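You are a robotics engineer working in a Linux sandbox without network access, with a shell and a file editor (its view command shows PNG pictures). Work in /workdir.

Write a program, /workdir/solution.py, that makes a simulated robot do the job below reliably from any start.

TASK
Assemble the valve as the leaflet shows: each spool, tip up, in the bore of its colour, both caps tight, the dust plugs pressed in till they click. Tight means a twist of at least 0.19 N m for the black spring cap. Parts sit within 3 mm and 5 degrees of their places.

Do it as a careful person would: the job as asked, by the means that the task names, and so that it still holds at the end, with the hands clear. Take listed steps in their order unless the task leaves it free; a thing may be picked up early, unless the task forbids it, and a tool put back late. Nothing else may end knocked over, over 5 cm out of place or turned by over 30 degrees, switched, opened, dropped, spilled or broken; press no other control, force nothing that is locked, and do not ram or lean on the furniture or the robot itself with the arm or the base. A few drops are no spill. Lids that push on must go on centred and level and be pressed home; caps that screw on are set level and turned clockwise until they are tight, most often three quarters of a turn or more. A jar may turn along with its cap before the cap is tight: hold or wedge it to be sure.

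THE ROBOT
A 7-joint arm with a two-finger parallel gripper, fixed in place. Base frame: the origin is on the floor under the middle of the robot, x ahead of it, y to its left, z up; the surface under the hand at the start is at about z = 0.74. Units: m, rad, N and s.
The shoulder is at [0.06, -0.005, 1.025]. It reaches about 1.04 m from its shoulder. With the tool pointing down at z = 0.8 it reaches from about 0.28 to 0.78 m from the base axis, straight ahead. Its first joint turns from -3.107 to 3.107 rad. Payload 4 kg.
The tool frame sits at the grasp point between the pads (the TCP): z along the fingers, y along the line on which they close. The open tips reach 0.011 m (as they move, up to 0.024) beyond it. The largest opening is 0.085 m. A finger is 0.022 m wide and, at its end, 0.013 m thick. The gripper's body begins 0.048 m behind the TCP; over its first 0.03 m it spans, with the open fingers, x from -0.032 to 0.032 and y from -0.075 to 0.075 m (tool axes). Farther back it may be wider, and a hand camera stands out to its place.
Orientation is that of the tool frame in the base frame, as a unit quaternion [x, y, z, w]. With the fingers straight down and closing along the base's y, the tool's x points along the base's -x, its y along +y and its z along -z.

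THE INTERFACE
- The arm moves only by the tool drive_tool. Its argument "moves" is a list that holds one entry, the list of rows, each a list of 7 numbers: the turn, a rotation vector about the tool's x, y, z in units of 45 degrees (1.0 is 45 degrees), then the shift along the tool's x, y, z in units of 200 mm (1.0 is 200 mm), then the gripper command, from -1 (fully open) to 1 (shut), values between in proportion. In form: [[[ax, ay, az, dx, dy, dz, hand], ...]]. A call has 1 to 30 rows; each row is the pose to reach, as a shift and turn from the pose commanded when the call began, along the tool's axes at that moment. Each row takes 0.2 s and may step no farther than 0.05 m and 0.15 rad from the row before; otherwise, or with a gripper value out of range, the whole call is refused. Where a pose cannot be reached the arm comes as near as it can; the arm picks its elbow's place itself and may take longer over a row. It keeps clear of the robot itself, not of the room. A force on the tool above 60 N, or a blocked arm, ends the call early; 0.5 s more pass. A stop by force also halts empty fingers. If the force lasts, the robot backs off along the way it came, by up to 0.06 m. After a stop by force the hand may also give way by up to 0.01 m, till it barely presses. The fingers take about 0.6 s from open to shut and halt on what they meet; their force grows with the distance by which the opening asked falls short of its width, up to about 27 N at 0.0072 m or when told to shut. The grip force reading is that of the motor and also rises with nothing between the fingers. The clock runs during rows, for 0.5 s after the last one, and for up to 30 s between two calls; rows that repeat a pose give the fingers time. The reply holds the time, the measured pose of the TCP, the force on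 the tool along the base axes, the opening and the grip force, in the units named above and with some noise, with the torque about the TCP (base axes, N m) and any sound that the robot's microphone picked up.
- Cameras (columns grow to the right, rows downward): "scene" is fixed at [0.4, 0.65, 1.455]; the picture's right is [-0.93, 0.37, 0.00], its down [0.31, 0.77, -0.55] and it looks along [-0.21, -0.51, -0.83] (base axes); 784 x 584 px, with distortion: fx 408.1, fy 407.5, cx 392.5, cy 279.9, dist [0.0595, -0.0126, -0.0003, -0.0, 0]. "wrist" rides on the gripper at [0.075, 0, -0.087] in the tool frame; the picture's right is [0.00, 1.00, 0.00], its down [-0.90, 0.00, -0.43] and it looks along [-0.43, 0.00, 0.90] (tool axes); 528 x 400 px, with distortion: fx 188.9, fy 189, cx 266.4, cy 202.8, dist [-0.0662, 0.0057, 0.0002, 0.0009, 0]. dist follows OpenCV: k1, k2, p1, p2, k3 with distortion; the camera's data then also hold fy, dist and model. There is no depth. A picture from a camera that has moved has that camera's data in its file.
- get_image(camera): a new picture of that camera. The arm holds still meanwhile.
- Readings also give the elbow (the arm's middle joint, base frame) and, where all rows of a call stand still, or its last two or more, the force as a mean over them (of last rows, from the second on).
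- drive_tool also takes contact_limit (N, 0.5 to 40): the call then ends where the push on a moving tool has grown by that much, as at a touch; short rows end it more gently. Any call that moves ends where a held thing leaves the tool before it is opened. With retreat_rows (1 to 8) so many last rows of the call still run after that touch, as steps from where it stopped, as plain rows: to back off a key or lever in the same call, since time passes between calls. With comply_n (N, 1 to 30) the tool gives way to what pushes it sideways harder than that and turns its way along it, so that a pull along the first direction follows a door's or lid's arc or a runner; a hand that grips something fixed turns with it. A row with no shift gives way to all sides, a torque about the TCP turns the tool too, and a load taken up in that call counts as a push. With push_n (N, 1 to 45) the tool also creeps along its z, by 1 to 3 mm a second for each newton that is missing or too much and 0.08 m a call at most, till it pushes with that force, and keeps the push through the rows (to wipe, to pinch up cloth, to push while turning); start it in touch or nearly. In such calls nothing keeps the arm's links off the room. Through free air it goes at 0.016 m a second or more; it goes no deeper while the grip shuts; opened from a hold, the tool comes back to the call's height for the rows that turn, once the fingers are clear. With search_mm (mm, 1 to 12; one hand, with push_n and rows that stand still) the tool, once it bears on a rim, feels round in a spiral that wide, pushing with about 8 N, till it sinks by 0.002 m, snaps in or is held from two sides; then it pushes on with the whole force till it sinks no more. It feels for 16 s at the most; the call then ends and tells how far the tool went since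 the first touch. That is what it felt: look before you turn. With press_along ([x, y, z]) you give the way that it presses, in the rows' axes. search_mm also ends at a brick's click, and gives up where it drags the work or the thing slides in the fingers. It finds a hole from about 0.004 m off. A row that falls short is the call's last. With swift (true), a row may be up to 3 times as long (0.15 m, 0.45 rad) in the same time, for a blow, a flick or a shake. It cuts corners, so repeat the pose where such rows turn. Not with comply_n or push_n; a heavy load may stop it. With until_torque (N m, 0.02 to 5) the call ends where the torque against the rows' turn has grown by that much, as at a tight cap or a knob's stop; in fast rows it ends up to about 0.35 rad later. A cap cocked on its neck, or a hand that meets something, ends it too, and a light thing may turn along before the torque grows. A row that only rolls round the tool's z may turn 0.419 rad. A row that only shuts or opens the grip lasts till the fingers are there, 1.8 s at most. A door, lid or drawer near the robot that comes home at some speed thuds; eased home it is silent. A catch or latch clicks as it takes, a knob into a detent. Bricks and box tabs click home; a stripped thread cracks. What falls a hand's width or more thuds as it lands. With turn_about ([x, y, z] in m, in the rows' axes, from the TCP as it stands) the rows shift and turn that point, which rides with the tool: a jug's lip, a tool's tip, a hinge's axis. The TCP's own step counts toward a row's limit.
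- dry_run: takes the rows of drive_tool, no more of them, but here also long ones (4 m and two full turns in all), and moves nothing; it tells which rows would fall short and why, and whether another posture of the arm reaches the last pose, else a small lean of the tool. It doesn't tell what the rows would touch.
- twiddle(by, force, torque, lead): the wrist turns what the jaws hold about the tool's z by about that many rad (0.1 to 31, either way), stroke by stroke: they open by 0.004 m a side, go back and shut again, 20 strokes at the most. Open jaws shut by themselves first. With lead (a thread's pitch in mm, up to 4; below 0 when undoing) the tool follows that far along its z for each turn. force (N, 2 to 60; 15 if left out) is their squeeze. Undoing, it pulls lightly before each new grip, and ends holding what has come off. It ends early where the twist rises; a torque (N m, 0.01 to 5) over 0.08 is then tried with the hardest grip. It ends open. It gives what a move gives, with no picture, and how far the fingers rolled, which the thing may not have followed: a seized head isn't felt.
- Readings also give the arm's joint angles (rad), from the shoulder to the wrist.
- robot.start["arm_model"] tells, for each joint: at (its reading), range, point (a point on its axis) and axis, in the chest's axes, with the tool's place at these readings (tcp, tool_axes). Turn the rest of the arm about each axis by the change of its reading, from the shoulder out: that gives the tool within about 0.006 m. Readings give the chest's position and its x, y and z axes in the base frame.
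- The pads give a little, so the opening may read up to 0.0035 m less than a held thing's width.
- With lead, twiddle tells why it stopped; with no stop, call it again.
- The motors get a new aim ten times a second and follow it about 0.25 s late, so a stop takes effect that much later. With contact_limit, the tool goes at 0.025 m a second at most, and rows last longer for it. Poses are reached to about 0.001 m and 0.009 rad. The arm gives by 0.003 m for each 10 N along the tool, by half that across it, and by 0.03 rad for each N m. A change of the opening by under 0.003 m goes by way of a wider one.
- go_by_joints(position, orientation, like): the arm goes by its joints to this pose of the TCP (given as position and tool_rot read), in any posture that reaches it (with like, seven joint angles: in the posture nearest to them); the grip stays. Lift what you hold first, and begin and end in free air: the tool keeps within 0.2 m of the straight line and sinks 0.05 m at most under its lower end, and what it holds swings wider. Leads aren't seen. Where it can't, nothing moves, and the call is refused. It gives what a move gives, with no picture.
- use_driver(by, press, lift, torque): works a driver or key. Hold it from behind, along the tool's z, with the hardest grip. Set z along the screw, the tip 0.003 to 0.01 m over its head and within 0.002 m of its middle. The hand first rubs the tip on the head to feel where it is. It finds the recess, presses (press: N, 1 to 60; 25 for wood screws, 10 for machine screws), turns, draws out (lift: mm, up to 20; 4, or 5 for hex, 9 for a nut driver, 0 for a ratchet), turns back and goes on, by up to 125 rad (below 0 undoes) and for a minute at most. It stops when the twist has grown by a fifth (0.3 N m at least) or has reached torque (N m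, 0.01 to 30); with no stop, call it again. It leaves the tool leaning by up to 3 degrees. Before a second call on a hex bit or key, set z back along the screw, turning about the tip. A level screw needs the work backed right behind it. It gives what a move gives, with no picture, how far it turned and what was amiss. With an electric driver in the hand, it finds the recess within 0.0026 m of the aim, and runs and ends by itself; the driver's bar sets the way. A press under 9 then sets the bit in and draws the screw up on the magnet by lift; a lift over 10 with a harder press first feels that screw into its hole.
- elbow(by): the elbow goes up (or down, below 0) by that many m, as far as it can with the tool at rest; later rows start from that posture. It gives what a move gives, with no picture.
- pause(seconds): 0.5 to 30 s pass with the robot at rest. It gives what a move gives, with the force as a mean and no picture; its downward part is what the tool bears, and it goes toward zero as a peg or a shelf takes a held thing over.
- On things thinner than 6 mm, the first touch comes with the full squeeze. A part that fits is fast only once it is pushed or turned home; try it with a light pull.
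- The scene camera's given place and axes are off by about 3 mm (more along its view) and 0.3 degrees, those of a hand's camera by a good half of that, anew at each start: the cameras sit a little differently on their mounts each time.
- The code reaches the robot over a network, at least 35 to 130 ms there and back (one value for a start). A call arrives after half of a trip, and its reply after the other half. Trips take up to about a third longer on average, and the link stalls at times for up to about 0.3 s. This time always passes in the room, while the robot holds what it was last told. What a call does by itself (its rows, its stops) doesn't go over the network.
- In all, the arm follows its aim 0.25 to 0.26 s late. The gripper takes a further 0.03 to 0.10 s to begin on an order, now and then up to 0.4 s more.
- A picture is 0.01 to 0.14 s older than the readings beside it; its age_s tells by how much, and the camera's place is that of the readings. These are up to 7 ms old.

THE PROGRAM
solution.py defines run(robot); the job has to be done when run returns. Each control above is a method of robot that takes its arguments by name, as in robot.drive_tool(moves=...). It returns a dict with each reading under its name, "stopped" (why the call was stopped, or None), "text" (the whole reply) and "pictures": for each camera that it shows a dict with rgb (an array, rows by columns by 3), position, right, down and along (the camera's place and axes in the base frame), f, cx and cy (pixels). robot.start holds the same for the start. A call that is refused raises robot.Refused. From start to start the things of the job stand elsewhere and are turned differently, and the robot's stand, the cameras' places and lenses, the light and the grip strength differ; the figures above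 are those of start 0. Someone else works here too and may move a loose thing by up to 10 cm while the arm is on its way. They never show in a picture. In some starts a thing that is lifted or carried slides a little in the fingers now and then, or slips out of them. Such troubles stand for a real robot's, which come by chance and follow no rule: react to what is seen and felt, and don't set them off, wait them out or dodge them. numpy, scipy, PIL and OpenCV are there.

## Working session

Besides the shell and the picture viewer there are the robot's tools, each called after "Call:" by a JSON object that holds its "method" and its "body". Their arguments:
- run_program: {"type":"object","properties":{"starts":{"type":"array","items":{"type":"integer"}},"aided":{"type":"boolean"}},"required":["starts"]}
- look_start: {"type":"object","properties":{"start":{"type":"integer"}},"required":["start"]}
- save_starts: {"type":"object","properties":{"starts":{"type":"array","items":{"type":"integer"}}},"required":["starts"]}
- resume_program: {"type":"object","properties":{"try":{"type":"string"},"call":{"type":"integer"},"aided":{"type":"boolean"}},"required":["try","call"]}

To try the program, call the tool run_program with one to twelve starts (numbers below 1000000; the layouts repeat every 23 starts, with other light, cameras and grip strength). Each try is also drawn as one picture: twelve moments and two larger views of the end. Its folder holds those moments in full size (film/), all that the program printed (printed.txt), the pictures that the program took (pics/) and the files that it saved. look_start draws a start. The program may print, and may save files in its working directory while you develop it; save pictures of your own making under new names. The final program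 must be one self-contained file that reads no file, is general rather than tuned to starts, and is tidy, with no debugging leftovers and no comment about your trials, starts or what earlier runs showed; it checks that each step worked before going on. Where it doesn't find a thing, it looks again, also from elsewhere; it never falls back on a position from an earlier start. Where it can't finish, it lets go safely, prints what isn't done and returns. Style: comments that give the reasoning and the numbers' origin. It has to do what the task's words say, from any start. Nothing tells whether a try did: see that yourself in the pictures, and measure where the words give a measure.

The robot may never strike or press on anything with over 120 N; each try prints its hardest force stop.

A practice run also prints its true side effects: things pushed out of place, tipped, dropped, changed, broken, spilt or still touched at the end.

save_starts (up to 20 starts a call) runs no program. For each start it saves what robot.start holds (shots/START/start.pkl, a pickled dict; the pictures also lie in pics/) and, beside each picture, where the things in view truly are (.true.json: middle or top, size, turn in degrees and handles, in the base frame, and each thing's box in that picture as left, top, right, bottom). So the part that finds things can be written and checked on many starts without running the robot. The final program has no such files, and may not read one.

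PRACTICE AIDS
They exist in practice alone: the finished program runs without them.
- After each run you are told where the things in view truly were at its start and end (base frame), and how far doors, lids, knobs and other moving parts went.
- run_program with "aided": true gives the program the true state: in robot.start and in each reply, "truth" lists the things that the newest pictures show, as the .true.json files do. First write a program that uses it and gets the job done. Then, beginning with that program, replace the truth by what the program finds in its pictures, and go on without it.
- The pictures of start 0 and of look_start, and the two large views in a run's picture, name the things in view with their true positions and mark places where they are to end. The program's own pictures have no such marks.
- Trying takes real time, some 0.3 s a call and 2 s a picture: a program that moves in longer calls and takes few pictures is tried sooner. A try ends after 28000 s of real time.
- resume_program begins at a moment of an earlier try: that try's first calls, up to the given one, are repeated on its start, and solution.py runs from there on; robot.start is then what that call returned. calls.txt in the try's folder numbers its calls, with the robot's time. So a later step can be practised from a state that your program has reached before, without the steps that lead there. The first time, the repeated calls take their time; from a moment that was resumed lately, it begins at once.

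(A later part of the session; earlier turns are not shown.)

View /workdir/view/sheet0.png

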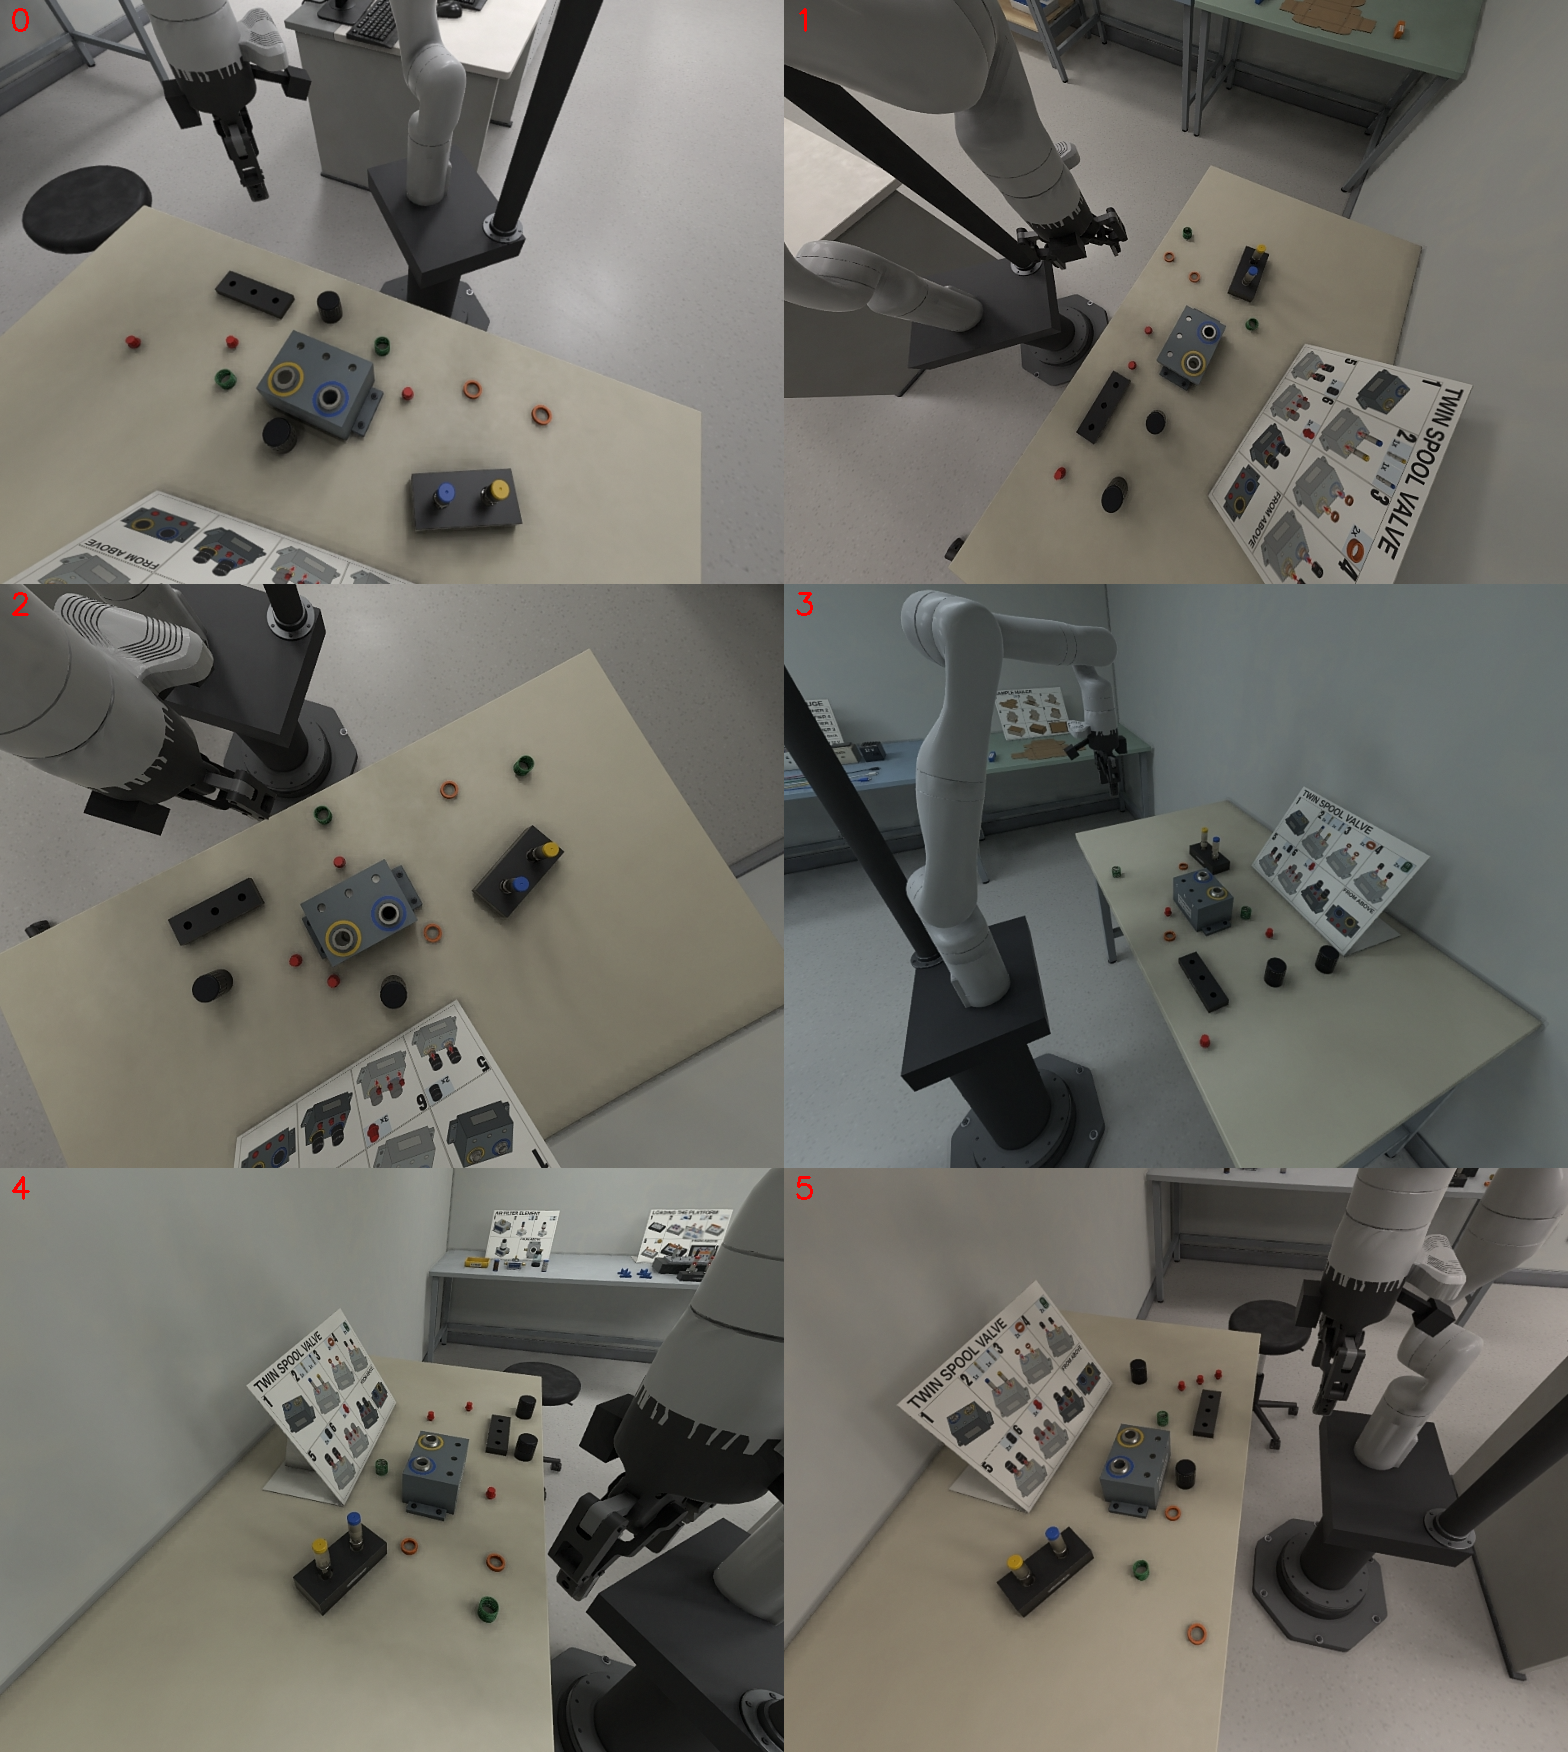

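View /workdir/view/sheet6.png

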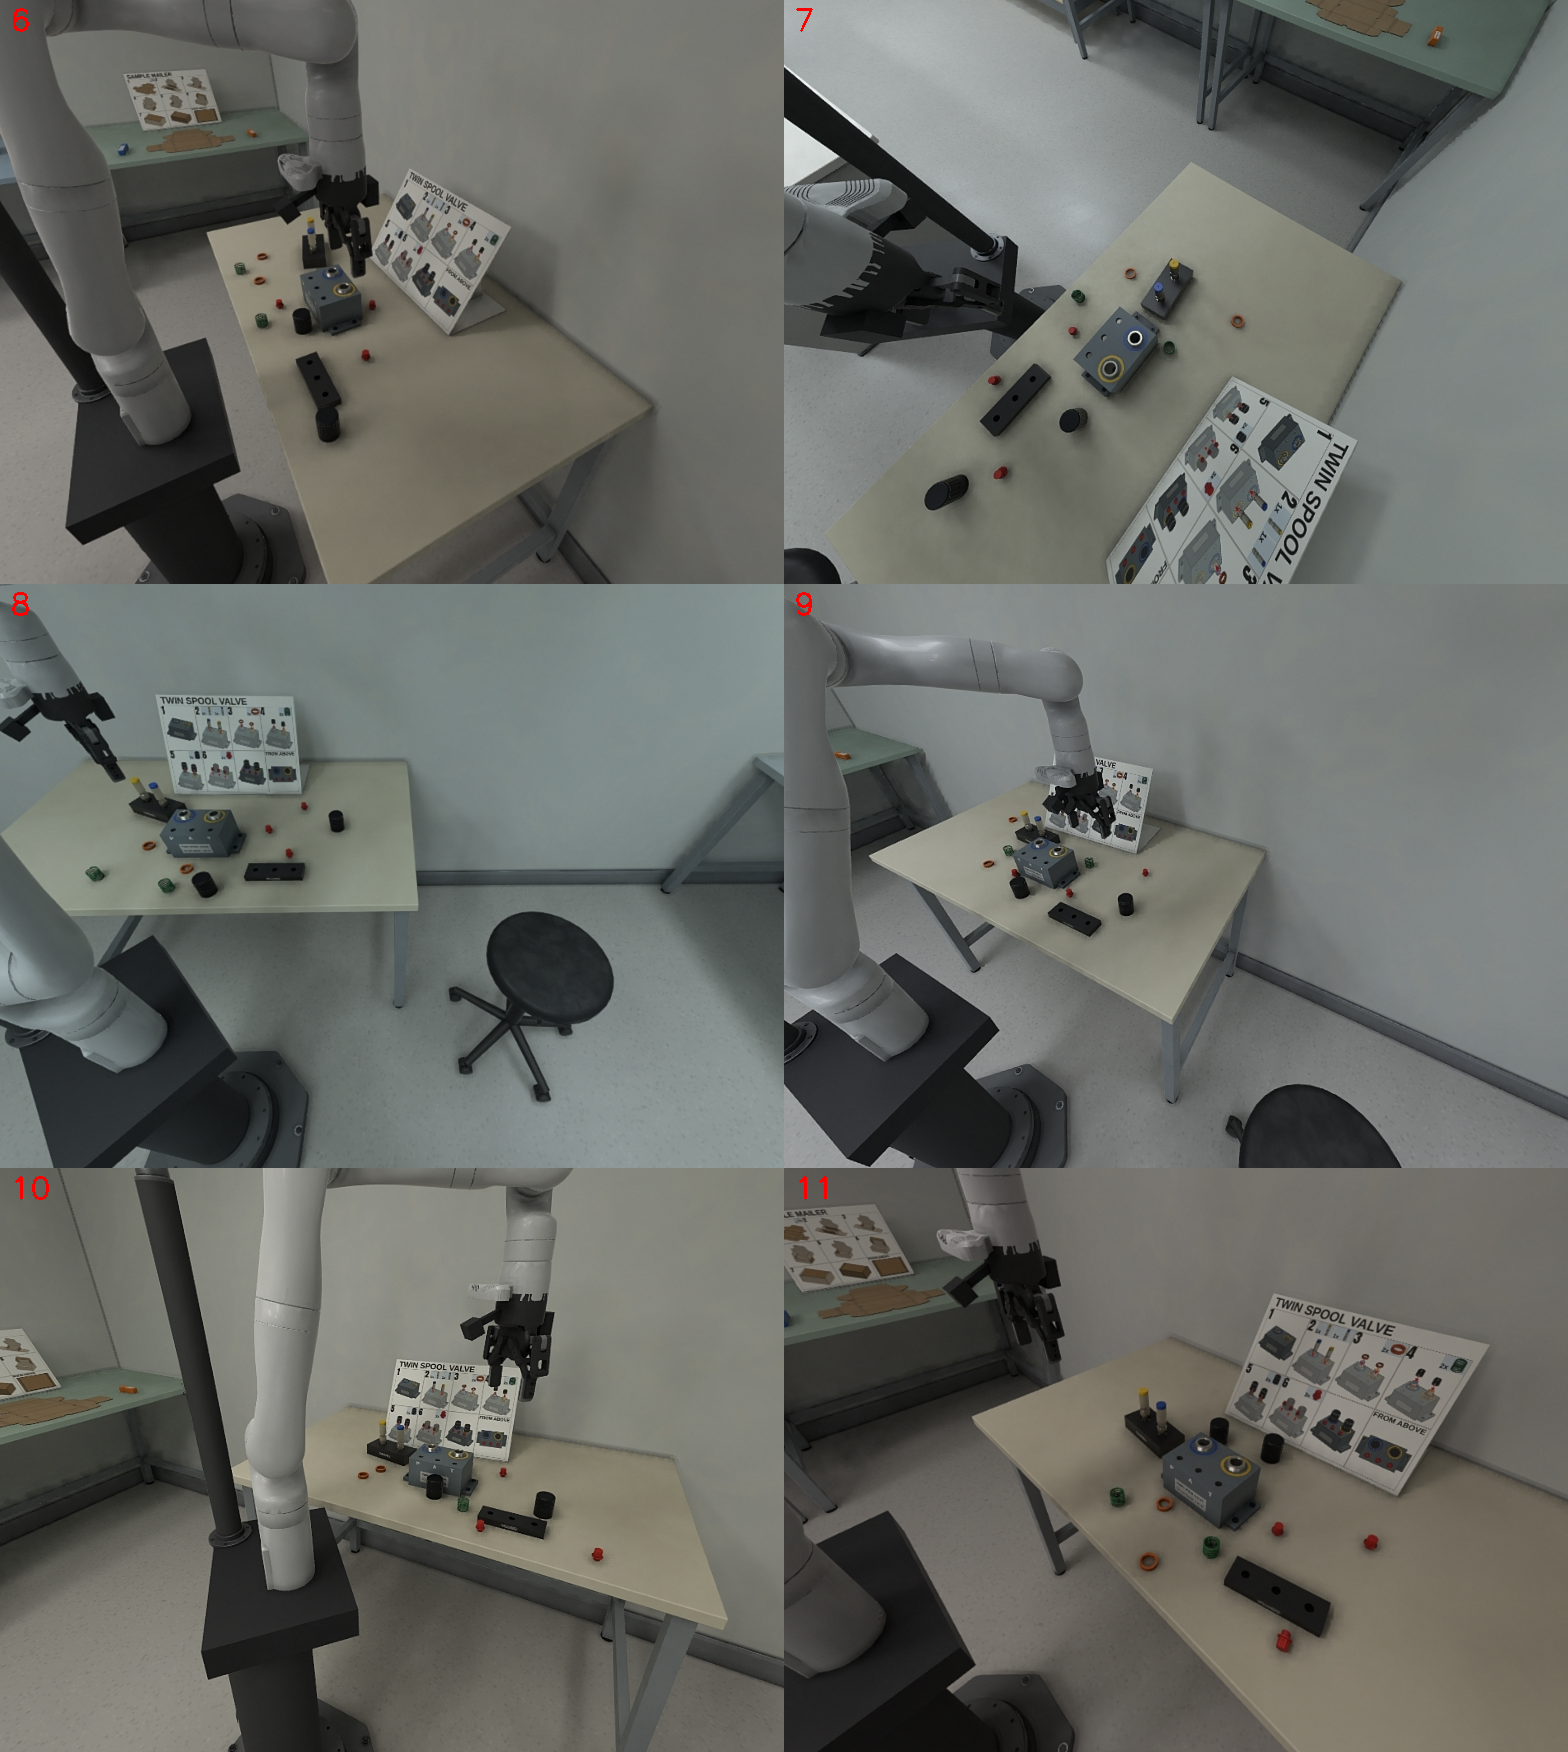

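```bash
cd /workdir; python3 - <<'E'
import json,numpy as np
for s in range(40):
    T={}
    for c in ('scene','wrist'):
        for t in json.load(open(f'shots/{s}/pics/000_{c}.true.json'))['things']:
            T[(t['name'],tuple(t['centre']))]=t
    o=[]
    for (n,c),t in sorted(T.items()):
        o.append(f"{''.join(w[0] for w in n.split())}({c[0]:.2f},{c[1]:.2f}|{np.hypot(c[0],c[1]):.2f})"+('' if t['tilt']==0 else f"T{t['tilt']}"))
    if s<26: print(s,len(T),' '.join(o))
    if s==0: names=set()
    names|={(n,tuple(t['size']),tuple(t['foot_top_z'])) for (n,c),t in T.items()}
for n in sorted(names): print(n)
E
```

```text
0 12 bsc(0.37,0.24|0.44) bsc(0.51,0.44|0.67) bs(0.31,0.61|0.69) dpr(0.50,0.14|0.52) gs(0.30,0.35|0.46) gs(0.58,0.30|0.65) owr(0.10,0.56|0.57) owr(0.18,0.48|0.51) rdp(0.29,0.45|0.53) rdp(0.56,0.24|0.60) rdp(0.72,0.17|0.74) ys(0.24,0.63|0.68)
1 12 bsc(0.46,0.43|0.63) bsc(0.56,0.32|0.65) bs(0.20,0.76|0.79) dpr(0.39,0.32|0.51) gs(-0.01,0.66|0.66) gs(0.31,0.74|0.80) owr(0.05,0.58|0.58) owr(0.13,0.63|0.65) rdp(0.25,0.47|0.53) rdp(0.32,0.41|0.52) rdp(0.49,0.21|0.54) ys(0.14,0.81|0.82)
2 12 bsc(0.54,0.55|0.77) bsc(0.61,0.26|0.66) bs(0.32,0.68|0.75) dpr(0.50,0.22|0.54) gs(0.10,0.66|0.66) gs(0.28,0.34|0.44) owr(0.17,0.54|0.57) owr(0.43,0.58|0.72) rdp(0.36,0.39|0.53) rdp(0.54,0.37|0.66) rdp(0.56,0.44|0.71) ys(0.25,0.71|0.75)
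3 12 bsc(0.66,-0.27|0.71) bsc(0.80,-0.29|0.85) bs(0.77,0.19|0.79) gsp(0.77,0.22|0.80) gs(0.46,0.28|0.54) gs(0.72,-0.06|0.73) owr(0.50,-0.04|0.50) owr(0.67,0.23|0.71) rdp(0.44,-0.33|0.55) rdp(0.53,0.04|0.53) rdp(0.74,-0.15|0.75) ys(0.77,0.26|0.81)
4 12 bsc(0.48,0.07|0.49) bsc(0.61,-0.05|0.62) bs(0.41,0.54|0.68) gsp(0.39,0.57|0.70) gs(0.22,0.40|0.46) gs(0.59,0.40|0.71) owr(0.28,0.33|0.43) owr(0.38,0.45|0.59) rdp(0.41,0.23|0.47) rdp(0.71,0.07|0.71) rdp(0.72,0.19|0.74) ys(0.38,0.61|0.72)
5 11 bsc(0.47,0.16|0.50) bsc(0.66,-0.15|0.67) bs(0.66,0.38|0.77) gs(0.52,0.38|0.64) gs(0.56,-0.00|0.56) owr(0.40,0.46|0.61) owr(0.48,0.25|0.54) rdp(0.45,-0.20|0.49) rdp(0.49,-0.17|0.52) rdp(0.54,-0.13|0.55) ys(0.70,0.44|0.83)
6 12 bsc(0.33,-0.17|0.38) bsc(0.38,0.13|0.40) bs(0.51,0.41|0.66) dpr(0.35,-0.05|0.36) gs(0.30,0.20|0.36) gs(0.30,0.46|0.55) owr(0.33,0.39|0.51) owr(0.37,0.51|0.63) rdp(0.35,0.24|0.43) rdp(0.48,-0.04|0.48) rdp(0.57,0.12|0.58) ys(0.54,0.48|0.72)
7 12 bsc(0.42,0.42|0.59) bsc(0.51,0.18|0.54) bs(0.17,0.64|0.66) dpr(0.36,0.29|0.46) gs(0.13,0.42|0.44) gs(0.29,0.64|0.71) owr(0.08,0.56|0.57) owr(0.25,0.83|0.86) rdp(0.22,0.41|0.47) rdp(0.31,0.23|0.39) rdp(0.50,0.27|0.56) ys(0.11,0.68|0.69)
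8 12 bsc(0.31,0.25|0.40) bsc(0.70,0.21|0.73) bs(0.38,0.63|0.74) dpr(0.46,0.18|0.50) gs(0.14,0.50|0.52) gs(0.24,0.33|0.41) owr(0.27,0.53|0.59) owr(0.31,0.36|0.48) rdp(0.53,0.21|0.57) rdp(0.55,0.34|0.64) rdp(0.69,0.36|0.78) ys(0.35,0.70|0.78)
9 12 bsc(0.46,0.12|0.47) bsc(0.56,-0.21|0.59) bs(0.69,0.25|0.73) dpr(0.46,-0.10|0.47) gs(0.58,0.32|0.66) gs(0.67,0.03|0.67) owr(0.51,0.33|0.60) owr(0.74,0.49|0.89) rdp(0.51,0.20|0.55) rdp(0.52,-0.02|0.52) rdp(0.71,-0.17|0.73) ys(0.69,0.32|0.76)
10 11 bsc(0.45,0.18|0.49) bsc(0.67,0.02|0.67) bs(0.44,0.42|0.61) dpr(0.57,0.00|0.57) gs(0.49,0.10|0.50) owr(0.30,0.34|0.46) owr(0.36,0.37|0.51) rdp(0.49,0.01|0.49) rdp(0.67,-0.16|0.68) rdp(0.69,0.22|0.72) ys(0.40,0.48|0.63)
11 12 bsc(0.77,-0.09|0.77) bsc(0.80,-0.21|0.83) bs(0.66,-0.00|0.66) gsp(0.67,0.03|0.67) gs(0.48,-0.07|0.48) gs(0.52,-0.28|0.59) owr(0.43,-0.22|0.48) owr(0.54,-0.14|0.56) rdp(0.48,-0.44|0.66)T100 rdp(0.64,-0.33|0.72) rdp(0.73,-0.46|0.86) ys(0.67,0.07|0.68)
12 11 bsc(0.33,0.53|0.62) bsc(0.43,0.28|0.52) bs(0.16,0.68|0.70) gs(0.26,0.35|0.43) gs(0.30,0.59|0.66) owr(-0.07,0.59|0.59) owr(0.21,0.60|0.64) rdp(0.46,0.41|0.61) rdp(0.51,0.17|0.54) rdp(0.61,0.27|0.67) ys(0.12,0.73|0.74)
13 11 bsc(0.32,0.32|0.45) bsc(0.62,0.32|0.70) bs(0.24,0.55|0.60) gs(0.14,0.44|0.46) gs(0.51,0.24|0.56) owr(0.29,0.40|0.49) owr(0.38,0.71|0.81) rdp(0.45,0.09|0.45) rdp(0.59,0.15|0.61) rdp(0.61,0.21|0.64) ys(0.18,0.60|0.63)
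14 12 bsc(0.40,0.15|0.42) bsc(0.54,0.21|0.58) bs(0.20,0.54|0.58) dpr(0.46,0.18|0.50) gs(0.30,0.64|0.71) gs(0.54,0.36|0.64) owr(0.26,0.78|0.82) owr(0.32,0.35|0.47) rdp(0.25,0.31|0.40) rdp(0.29,0.27|0.39) rdp(0.49,0.43|0.65) ys(0.13,0.55|0.57)
15 13 bsc(0.47,0.50|0.68) bsc(0.56,0.37|0.67) bs(0.26,0.72|0.77) dpr(0.39,0.25|0.47) gsp(0.23,0.73|0.77) gs(0.10,0.45|0.46) gs(0.23,0.39|0.45) owr(0.13,0.65|0.66) owr(0.19,0.51|0.54) rdp(0.50,0.19|0.54) rdp(0.61,0.25|0.66) rdp(0.65,0.34|0.73) ys(0.19,0.74|0.77)
16 12 bsc(0.31,0.41|0.52) bsc(0.56,0.44|0.71) bs(0.21,0.61|0.64) dpr(0.46,0.32|0.56) gs(0.28,0.48|0.56) gs(0.52,0.49|0.72) owr(0.04,0.68|0.68) owr(0.09,0.75|0.76) rdp(0.46,0.44|0.64) rdp(0.51,0.35|0.62) rdp(0.55,0.37|0.66) ys(0.19,0.68|0.70)
17 12 bsc(0.39,0.27|0.47) bsc(0.65,0.27|0.70) bs(0.34,0.66|0.74) dpr(0.50,0.22|0.54) gs(0.30,0.39|0.49) gs(0.56,0.55|0.78) owr(0.21,0.43|0.48) owr(0.54,0.37|0.66) rdp(0.59,0.34|0.68) rdp(0.63,0.11|0.64) rdp(0.63,0.17|0.65) ys(0.31,0.73|0.79)
18 12 bsc(0.58,-0.06|0.58) bsc(0.72,0.14|0.73) bs(0.63,0.30|0.70) dpr(0.51,-0.10|0.51) gs(0.46,0.37|0.60) gs(0.47,0.45|0.65) owr(0.51,0.07|0.51) owr(0.75,0.35|0.83) rdp(0.43,0.05|0.43) rdp(0.49,0.08|0.50) rdp(0.61,-0.12|0.62) ys(0.65,0.37|0.75)
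19 11 bsc(0.11,-0.48|0.50) bsc(0.43,-0.48|0.65) bs(0.69,-0.30|0.75) gs(0.53,-0.40|0.67) gs(0.58,-0.18|0.60) owr(0.36,-0.23|0.43) owr(0.71,-0.05|0.71) rdp(0.36,-0.44|0.57) rdp(0.37,-0.35|0.51) rdp(0.48,-0.21|0.52) ys(0.75,-0.26|0.79)
20 12 bsc(0.51,0.34|0.61) bsc(0.59,0.27|0.65) bs(0.36,0.67|0.76) dpr(0.43,0.29|0.51) gs(0.29,0.46|0.55) gs(0.51,0.44|0.67) owr(0.16,0.68|0.70) owr(0.20,0.77|0.80) rdp(0.15,0.46|0.48) rdp(0.23,0.45|0.50) rdp(0.44,0.42|0.61) ys(0.29,0.70|0.76)
21 12 bsc(0.25,-0.70|0.74) bsc(0.33,-0.50|0.60) bs(0.62,-0.18|0.65) gsp(0.65,-0.16|0.67) gs(0.33,-0.29|0.44) gs(0.77,-0.19|0.79) owr(0.55,-0.14|0.56) owr(0.65,0.01|0.65) rdp(0.17,-0.45|0.48) rdp(0.39,-0.23|0.45) rdp(0.57,-0.44|0.72) ys(0.68,-0.14|0.70)
22 11 bsc(0.46,0.15|0.48) bsc(0.49,-0.19|0.53) bs(0.61,0.49|0.78) dpr(0.51,0.00|0.51) gs(0.43,0.07|0.43) gs(0.44,-0.06|0.45) owr(0.71,0.28|0.77) rdp(0.55,0.11|0.56) rdp(0.60,0.04|0.60) rdp(0.71,0.10|0.72) ys(0.57,0.55|0.79)
23 12 bsc(0.37,0.24|0.44) bsc(0.51,0.44|0.67) bs(0.31,0.61|0.69) dpr(0.50,0.14|0.52) gs(0.30,0.35|0.46) gs(0.58,0.30|0.65) owr(0.10,0.56|0.57) owr(0.18,0.48|0.51) rdp(0.29,0.45|0.53) rdp(0.56,0.24|0.60) rdp(0.72,0.17|0.74) ys(0.24,0.63|0.68)
24 12 bsc(0.46,0.43|0.63) bsc(0.56,0.32|0.65) bs(0.20,0.76|0.79) dpr(0.39,0.32|0.51) gs(-0.01,0.66|0.66) gs(0.31,0.74|0.80) owr(0.05,0.58|0.58) owr(0.13,0.63|0.65) rdp(0.25,0.47|0.53) rdp(0.32,0.41|0.52) rdp(0.49,0.21|0.54) ys(0.14,0.81|0.82)
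25 11 bsc(0.54,0.55|0.77) bsc(0.61,0.26|0.66) bs(0.32,0.68|0.75) gs(0.10,0.66|0.66) gs(0.28,0.34|0.44) owr(0.17,0.54|0.57) owr(0.43,0.58|0.72) rdp(0.36,0.39|0.53) rdp(0.54,0.37|0.66) rdp(0.56,0.44|0.71) ys(0.25,0.71|0.75)
('black spring cap', (0.044, 0.044, 0.055), (0.74, 0.795))
('blue-tipped spool', (0.022, 0.022, 0.1), (0.753, 0.853))
('dust plug rack', (0.15, 0.05, 0.018), (0.74, 0.758))
('graded spool pallet', (0.15, 0.07, 0.035), (0.74, 0.775))
('green spring', (0.029, 0.029, 0.03), (0.74, 0.77))
('orange wiper ring', (0.031, 0.031, 0.009), (0.74, 0.749))
('red dust plug', (0.021, 0.021, 0.025), (0.736, 0.764))
('red dust plug', (0.021, 0.021, 0.025), (0.74, 0.765))
('red dust plug', (0.021, 0.021, 0.025), (0.749, 0.774))
('yellow-tipped spool', (0.022, 0.022, 0.1), (0.753, 0.853))
```

View /workdir/view/sheet12.png

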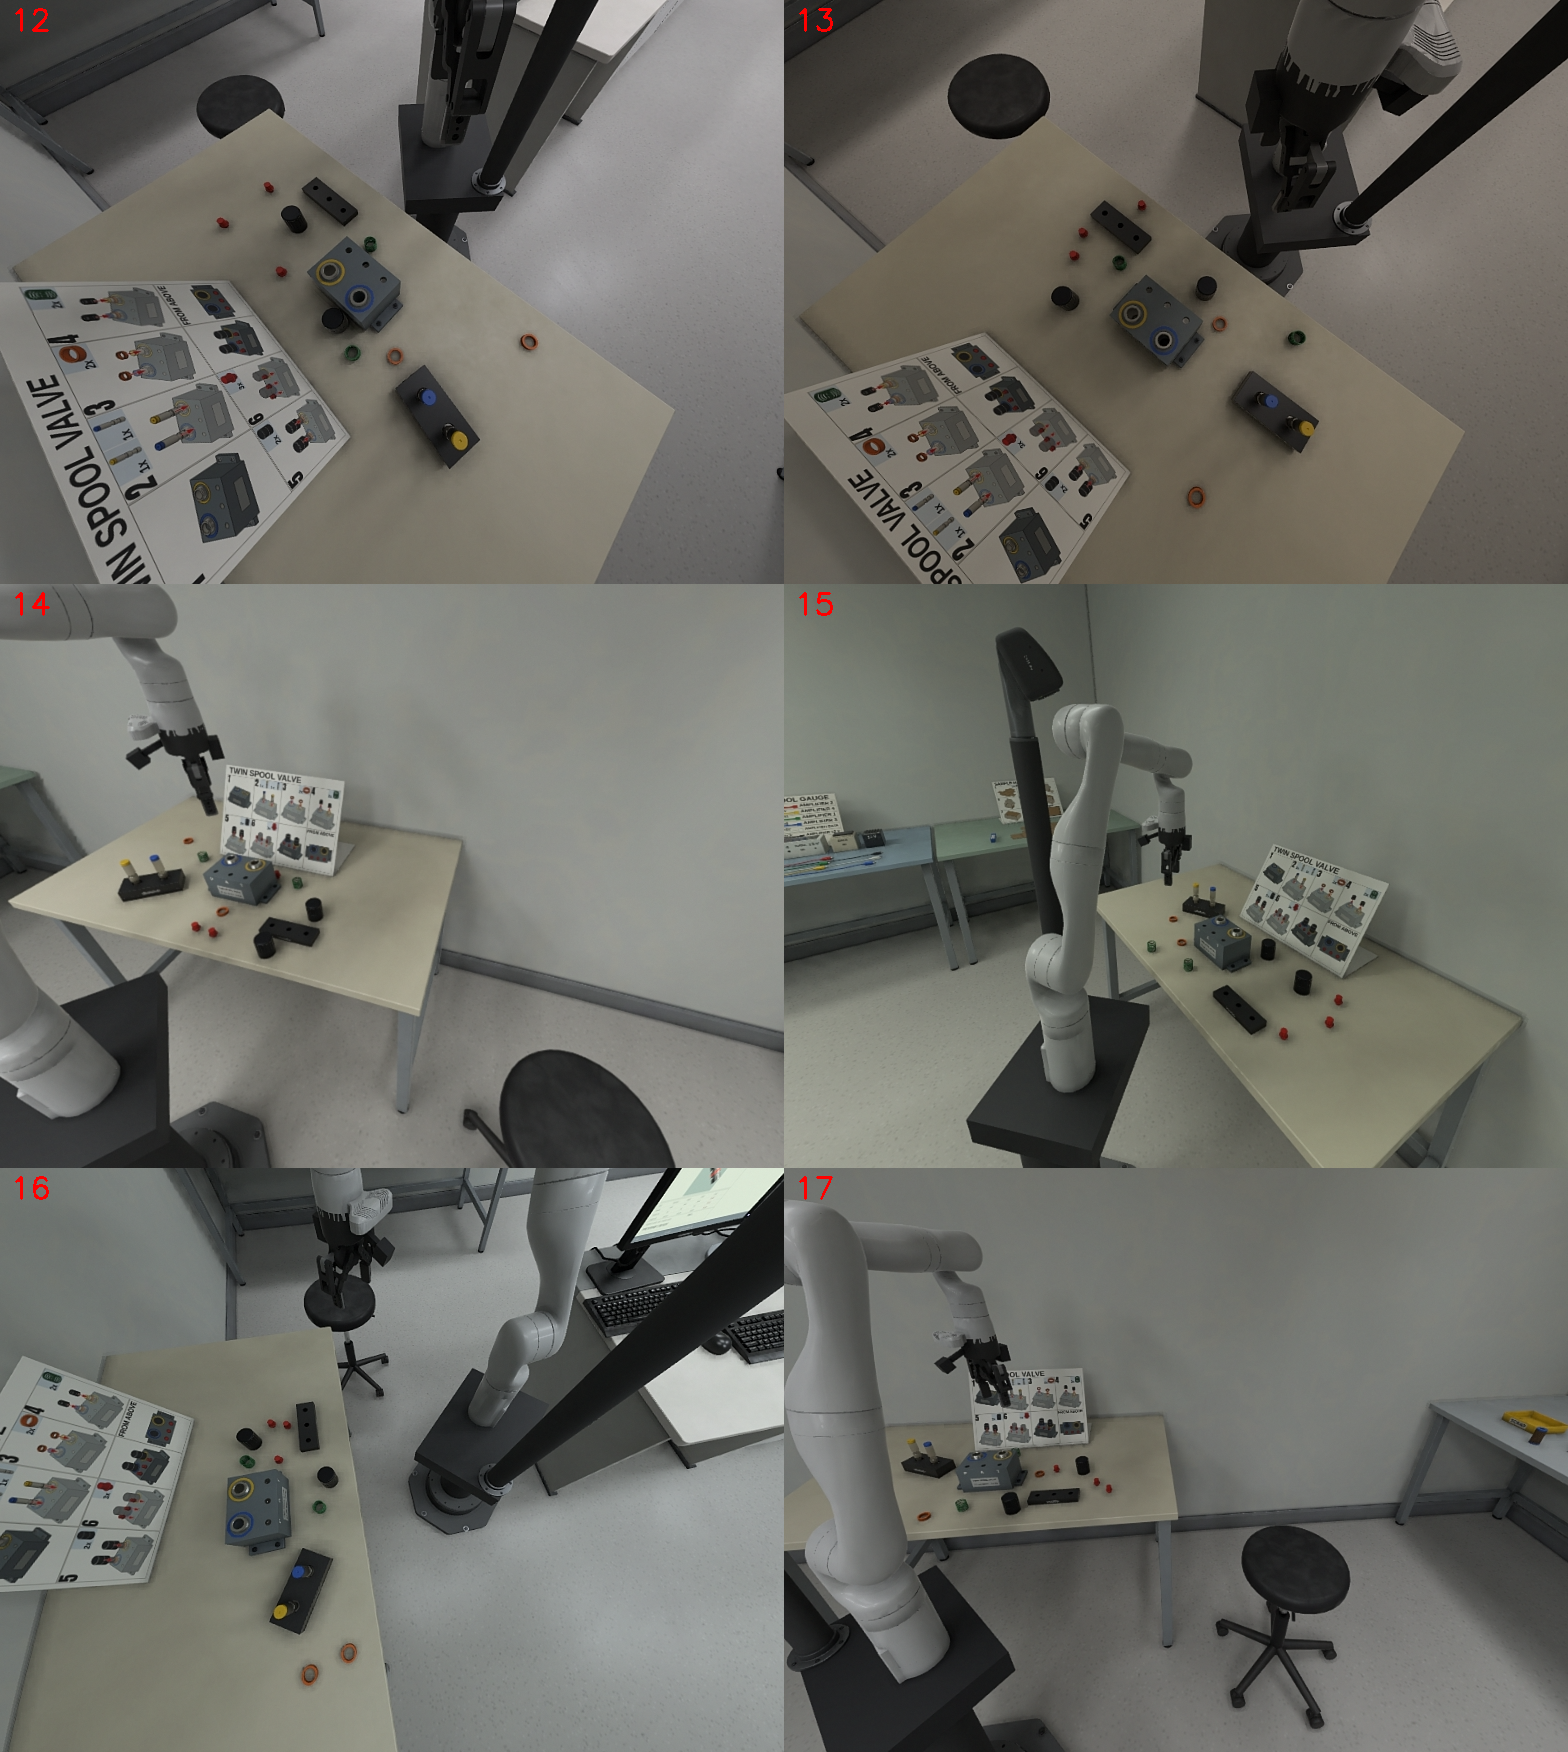

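View /workdir/view/sheet18.png

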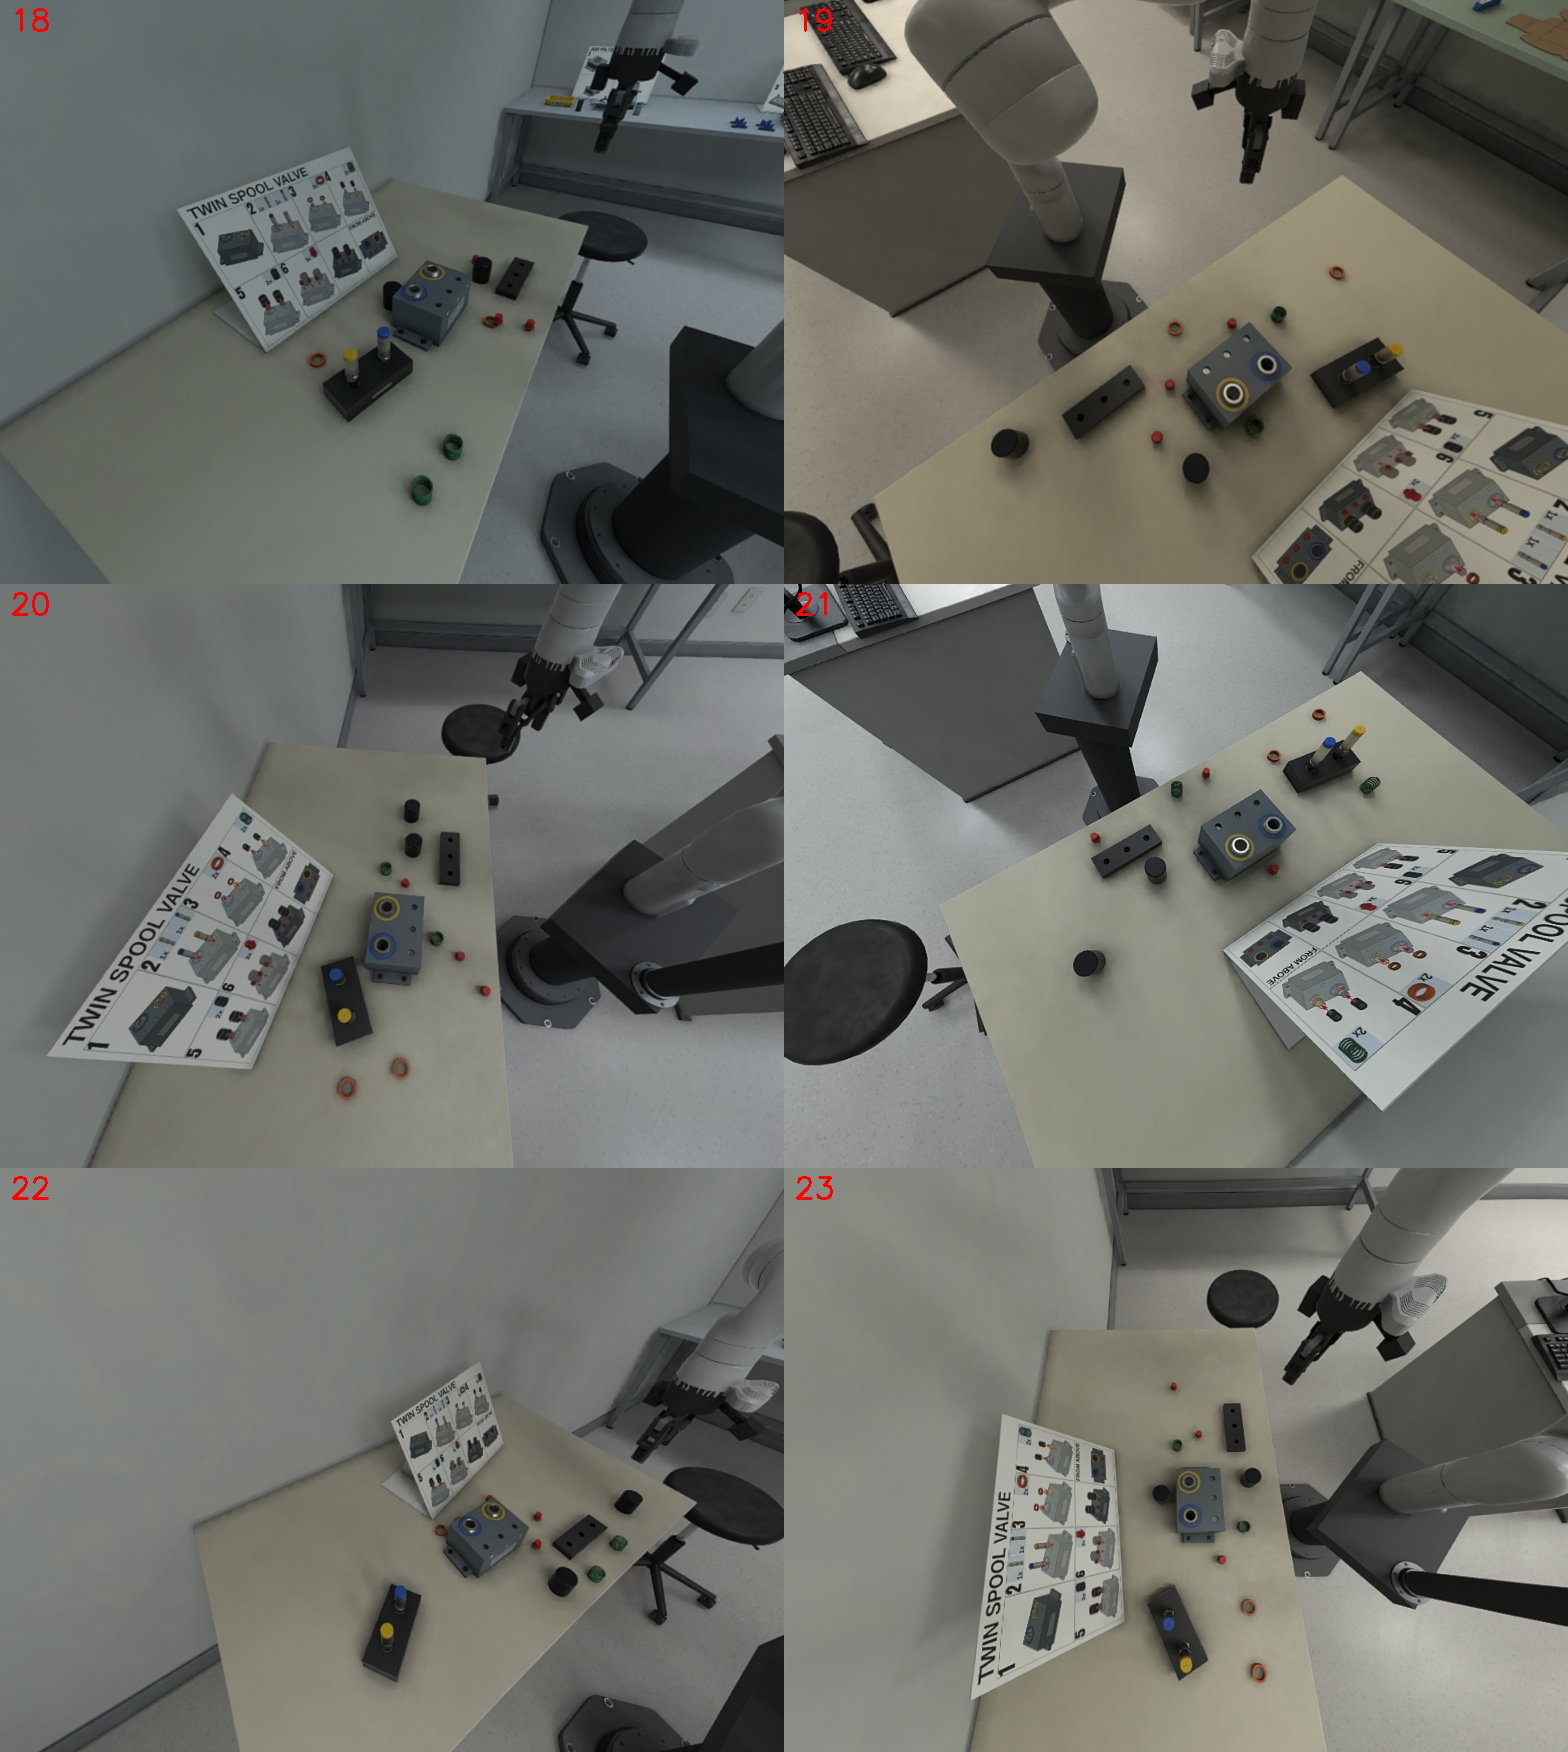

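```bash
cd /workdir; cat > dev/base.py <<'E'
import numpy as np, cv2, pickle, time
from scipy.spatial.transform import Rotation as Rot

def pose(r):
    return np.array(r['position'],float), Rot.from_quat(r['tool_rot']).as_matrix()
def down(yaw, tilt=0.0):
    # yaw: heading in which the hand camera looks; tilt: fingers lean toward that heading
    return Rot.from_euler('z',yaw).as_matrix() @ Rot.from_euler('y',-tilt).as_matrix() @ np.diag([-1.,1,-1])
def Kd(p):
    return np.array([[p['f'],0,p['cx']],[0,p['fy'],p['cy']],[0,0,1.]]), np.array(p['dist'],float)
def camR(p):
    return np.array([p['right'],p['down'],p['along']],float)
def project(p,X):
    X=np.atleast_2d(X); Y=(X-p['position'])@camR(p).T
    K,d=Kd(p)
    return cv2.projectPoints(Y.reshape(-1,1,3),np.zeros(3),np.zeros(3),K,d)[0].reshape(-1,2)
def ray(p,uv):
    K,d=Kd(p)
    n=cv2.undistortPointsIter(np.array(uv,float).reshape(-1,1,2),K,d,None,None,(3,30,1e-9)).reshape(-1,2)
    return np.c_[n,np.ones(len(n))]@camR(p)
def onplane(p,uv,z):
    v=ray(p,uv); o=np.array(p['position'])
    return o+v*((z-o[2])/v[:,2])[:,None]
def triang(obs):
    A=np.zeros((3,3));b=np.zeros(3)
    for p,uv in obs:
        v=ray(p,uv)[0]; v/=np.linalg.norm(v); M=np.eye(3)-np.outer(v,v); A+=M;b+=M@np.array(p['position'])
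    return np.linalg.solve(A,b)

class Arm:
    def __init__(s,robot):
        s.r=robot; s.last=robot.start; s.hand=-1.0; s.n=0
    def call(s,name,**k):
        s.last=getattr(s.r,name)(**k); return s.last
    def pose(s): return pose(s.last)
    def rows(s,p,R,step=0.04,astep=0.13,hand=None,hold=0):
        p0,R0=s.pose(); d=R0.T@(np.array(p)-p0); w=Rot.from_matrix(R0.T@R).as_rotvec()
        n=max(1,int(np.ceil(max(np.linalg.norm(d)/step,np.linalg.norm(w)/astep))))
        h=s.hand if hand is None else hand
        rows=[[*(w*t/(np.pi/4)),*(d*t/0.2),h] for t in np.arange(1,n+1)/n]
        return [[float(x) for x in r] for r in rows+[rows[-1]]*hold]
    def go(s,p,R=None,step=0.04,hand=None,hold=0,**k):
        if R is None: R=s.pose()[1]
        if hand is not None: s.hand=hand
        for _ in range(8):
            rows=s.rows(p,R,step,hold=hold)
            r=s.call('drive_tool',moves=[rows[:30]],**k)
            if r['stopped'] or len(rows)<=30: break
        if r['stopped']: print('STOP',r['stopped'])
        return r
    def fine(s,p,R=None,**k):
        if R is None: R=s.pose()[1]
        s.go(p,R,**k); return s.go(p,R)
    def grip(s,w,n=2):
        s.hand=float(np.clip(1-2*w/0.085,-1,1))
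        return s.call('drive_tool',moves=[[[0,0,0,0,0,0,s.hand]]*n])
    def pic(s,tag,cam='wrist'):
        r=s.r.get_image(camera=cam); p=r['pictures'][cam]
        pickle.dump({'pic':p,'r':{k:v for k,v in r.items() if k!='pictures'}},open(f'{s.n:03d}_{tag}.pkl','wb')); s.n+=1
        return p
E
python3 - <<'E'
import sys; sys.path.insert(0,'dev')
from base import *
d=pickle.load(open('shots/0/start.pkl','rb')); S=d['pictures']['scene']; W=d['pictures']['wrist']
print(triang([(S,(330,397)),(W,(394,158))]))
print(onplane(S,[(330,397),(286,377),(300,346),(326,356),(352,367)],0.82))
print(onplane(S,[(157,491),(420,583)],0.745))
d=pickle.load(open('shots/23/start.pkl','rb')); S=d['pictures']['scene']
print(onplane(S,[(1116-784,1449-1168),(1124-784,1620-1168)],0.745))
import json
for s in (11,18):
  for t in json.load(open(f'shots/{s}/pics/000_scene.true.json'))['things']: print(s,t)
E
```

```text
[0.41496404 0.42896893 0.82828403]
[[0.41474598 0.42613341 0.82      ]
 [0.47036975 0.36849664 0.82      ]
 [0.4360222  0.32449274 0.82      ]
 [0.40090693 0.35820244 0.82      ]
 [0.36722951 0.39257102 0.82      ]]
[[0.69991063 0.43648115 0.745     ]
 [0.37575593 0.690726   0.745     ]]
[[0.70526134 0.43393763 0.745     ]
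 [0.37712095 0.69779778 0.745     ]]
11 {'name': 'blue-tipped spool', 'centre': [0.664, -0.002, 0.803], 'size': [0.022, 0.022, 0.1], 'yaw': -98.0, 'tilt': 0, 'foot_top_z': [0.753, 0.853], 'box': [372, 233, 383, 268]}
11 {'name': 'orange wiper ring', 'centre': [0.537, -0.144, 0.744], 'size': [0.031, 0.031, 0.009], 'yaw': 153.0, 'tilt': 0, 'foot_top_z': [0.74, 0.749], 'box': [372, 329, 388, 344]}
11 {'name': 'green spring', 'centre': [0.479, -0.073, 0.755], 'size': [0.029, 0.029, 0.03], 'yaw': -48.0, 'tilt': 0, 'foot_top_z': [0.74, 0.77], 'box': [326, 319, 341, 339]}
11 {'name': 'yellow-tipped spool', 'centre': [0.673, 0.067, 0.803], 'size': [0.022, 0.022, 0.1], 'yaw': -98.0, 'tilt': 0, 'foot_top_z': [0.753, 0.853], 'box': [354, 220, 366, 253]}
11 {'name': 'orange wiper ring', 'centre': [0.433, -0.217, 0.744], 'size': [0.031, 0.031, 0.009], 'yaw': 50.0, 'tilt': 0, 'foot_top_z': [0.74, 0.749], 'box': [355, 384, 374, 403]}
11 {'name': 'green spring', 'centre': [0.523, -0.276, 0.755], 'size': [0.029, 0.029, 0.03], 'yaw': -167.0, 'tilt': 0, 'foot_top_z': [0.74, 0.77], 'box': [419, 368, 436, 391]}
11 {'name': 'black spring cap', 'centre': [0.766, -0.086, 0.767], 'size': [0.044, 0.044, 0.055], 'yaw': 53.0, 'tilt': 0, 'foot_top_z': [0.74, 0.795], 'box': [425, 249, 445, 277]}
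11 {'name': 'black spring cap', 'centre': [0.803, -0.207, 0.767], 'size': [0.044, 0.044, 0.055], 'yaw': 78.0, 'tilt': 0, 'foot_top_z': [0.74, 0.795], 'box': [476, 265, 500, 296]}
11 {'name': 'red dust plug', 'centre': [0.727, -0.459, 0.752], 'size': [0.021, 0.021, 0.025], 'yaw': -172.0, 'tilt': 0, 'foot_top_z': [0.74, 0.765], 'box': [579, 366, 595, 382]}
11 {'name': 'red dust plug', 'centre': [0.637, -0.334, 0.752], 'size': [0.021, 0.021, 0.025], 'yaw': -167.0, 'tilt': 0, 'foot_top_z': [0.74, 0.765], 'box': [487, 353, 500, 368]}
11 {'name': 'red dust plug', 'centre': [0.484, -0.444, 0.75], 'size': [0.021, 0.021, 0.025], 'yaw': -26.0, 'tilt': 100, 'foot_top_z': [0.736, 0.764], 'box': [492, 461, 509, 484]}
11 {'name': 'graded spool pallet', 'centre': [0.669, 0.032, 0.757], 'size': [0.15, 0.07, 0.035], 'yaw': -98.0, 'tilt': 0, 'foot_top_z': [0.74, 0.775], 'box': [340, 238, 401, 290]}
18 {'name': 'blue-tipped spool', 'centre': [0.631, 0.304, 0.803], 'size': [0.022, 0.022, 0.1], 'yaw': -106.0, 'tilt': 0, 'foot_top_z': [0.753, 0.853], 'box': [377, 326, 390, 366]}
18 {'name': 'orange wiper ring', 'centre': [0.754, 0.349, 0.744], 'size': [0.031, 0.031, 0.009], 'yaw': 53.0, 'tilt': 0, 'foot_top_z': [0.74, 0.749], 'box': [309, 352, 326, 368]}
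18 {'name': 'green spring', 'centre': [0.464, 0.373, 0.755], 'size': [0.029, 0.029, 0.03], 'yaw': 71.0, 'tilt': 0, 'foot_top_z': [0.74, 0.77], 'box': [443, 433, 463, 461]}
18 {'name': 'yellow-tipped spool', 'centre': [0.65, 0.371, 0.803], 'size': [0.022, 0.022, 0.1], 'yaw': -106.0, 'tilt': 0, 'foot_top_z': [0.753, 0.853], 'box': [343, 347, 360, 389]}
18 {'name': 'orange wiper ring', 'centre': [0.505, 0.075, 0.744], 'size': [0.031, 0.031, 0.009], 'yaw': 35.0, 'tilt': 0, 'foot_top_z': [0.74, 0.749], 'box': [483, 316, 498, 329]}
18 {'name': 'green spring', 'centre': [0.475, 0.45, 0.755], 'size': [0.029, 0.029, 0.03], 'yaw': 42.0, 'tilt': 0, 'foot_top_z': [0.74, 0.77], 'box': [411, 475, 433, 506]}
18 {'name': 'black spring cap', 'centre': [0.716, 0.135, 0.767], 'size': [0.044, 0.044, 0.055], 'yaw': -3.0, 'tilt': 0, 'foot_top_z': [0.74, 0.795], 'box': [383, 281, 402, 311]}
18 {'name': 'black spring cap', 'centre': [0.58, -0.061, 0.767], 'size': [0.044, 0.044, 0.055], 'yaw': -104.0, 'tilt': 0, 'foot_top_z': [0.74, 0.795], 'box': [472, 256, 492, 285]}
18 {'name': 'red dust plug', 'centre': [0.614, -0.115, 0.752], 'size': [0.021, 0.021, 0.025], 'yaw': 94.0, 'tilt': 0, 'foot_top_z': [0.74, 0.765], 'box': [471, 255, 479, 264]}
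18 {'name': 'red dust plug', 'centre': [0.431, 0.052, 0.752], 'size': [0.021, 0.021, 0.025], 'yaw': -57.0, 'tilt': 0, 'foot_top_z': [0.74, 0.765], 'box': [524, 318, 535, 332]}
18 {'name': 'red dust plug', 'centre': [0.491, 0.079, 0.761], 'size': [0.021, 0.021, 0.025], 'yaw': 81.0, 'tilt': 0, 'foot_top_z': [0.749, 0.774], 'box': [493, 313, 503, 326]}
18 {'name': 'dust plug rack', 'centre': [0.505, -0.1, 0.749], 'size': [0.15, 0.05, 0.018], 'yaw': -90.0, 'tilt': 0, 'foot_top_z': [0.74, 0.758], 'box': [495, 257, 534, 301]}
```

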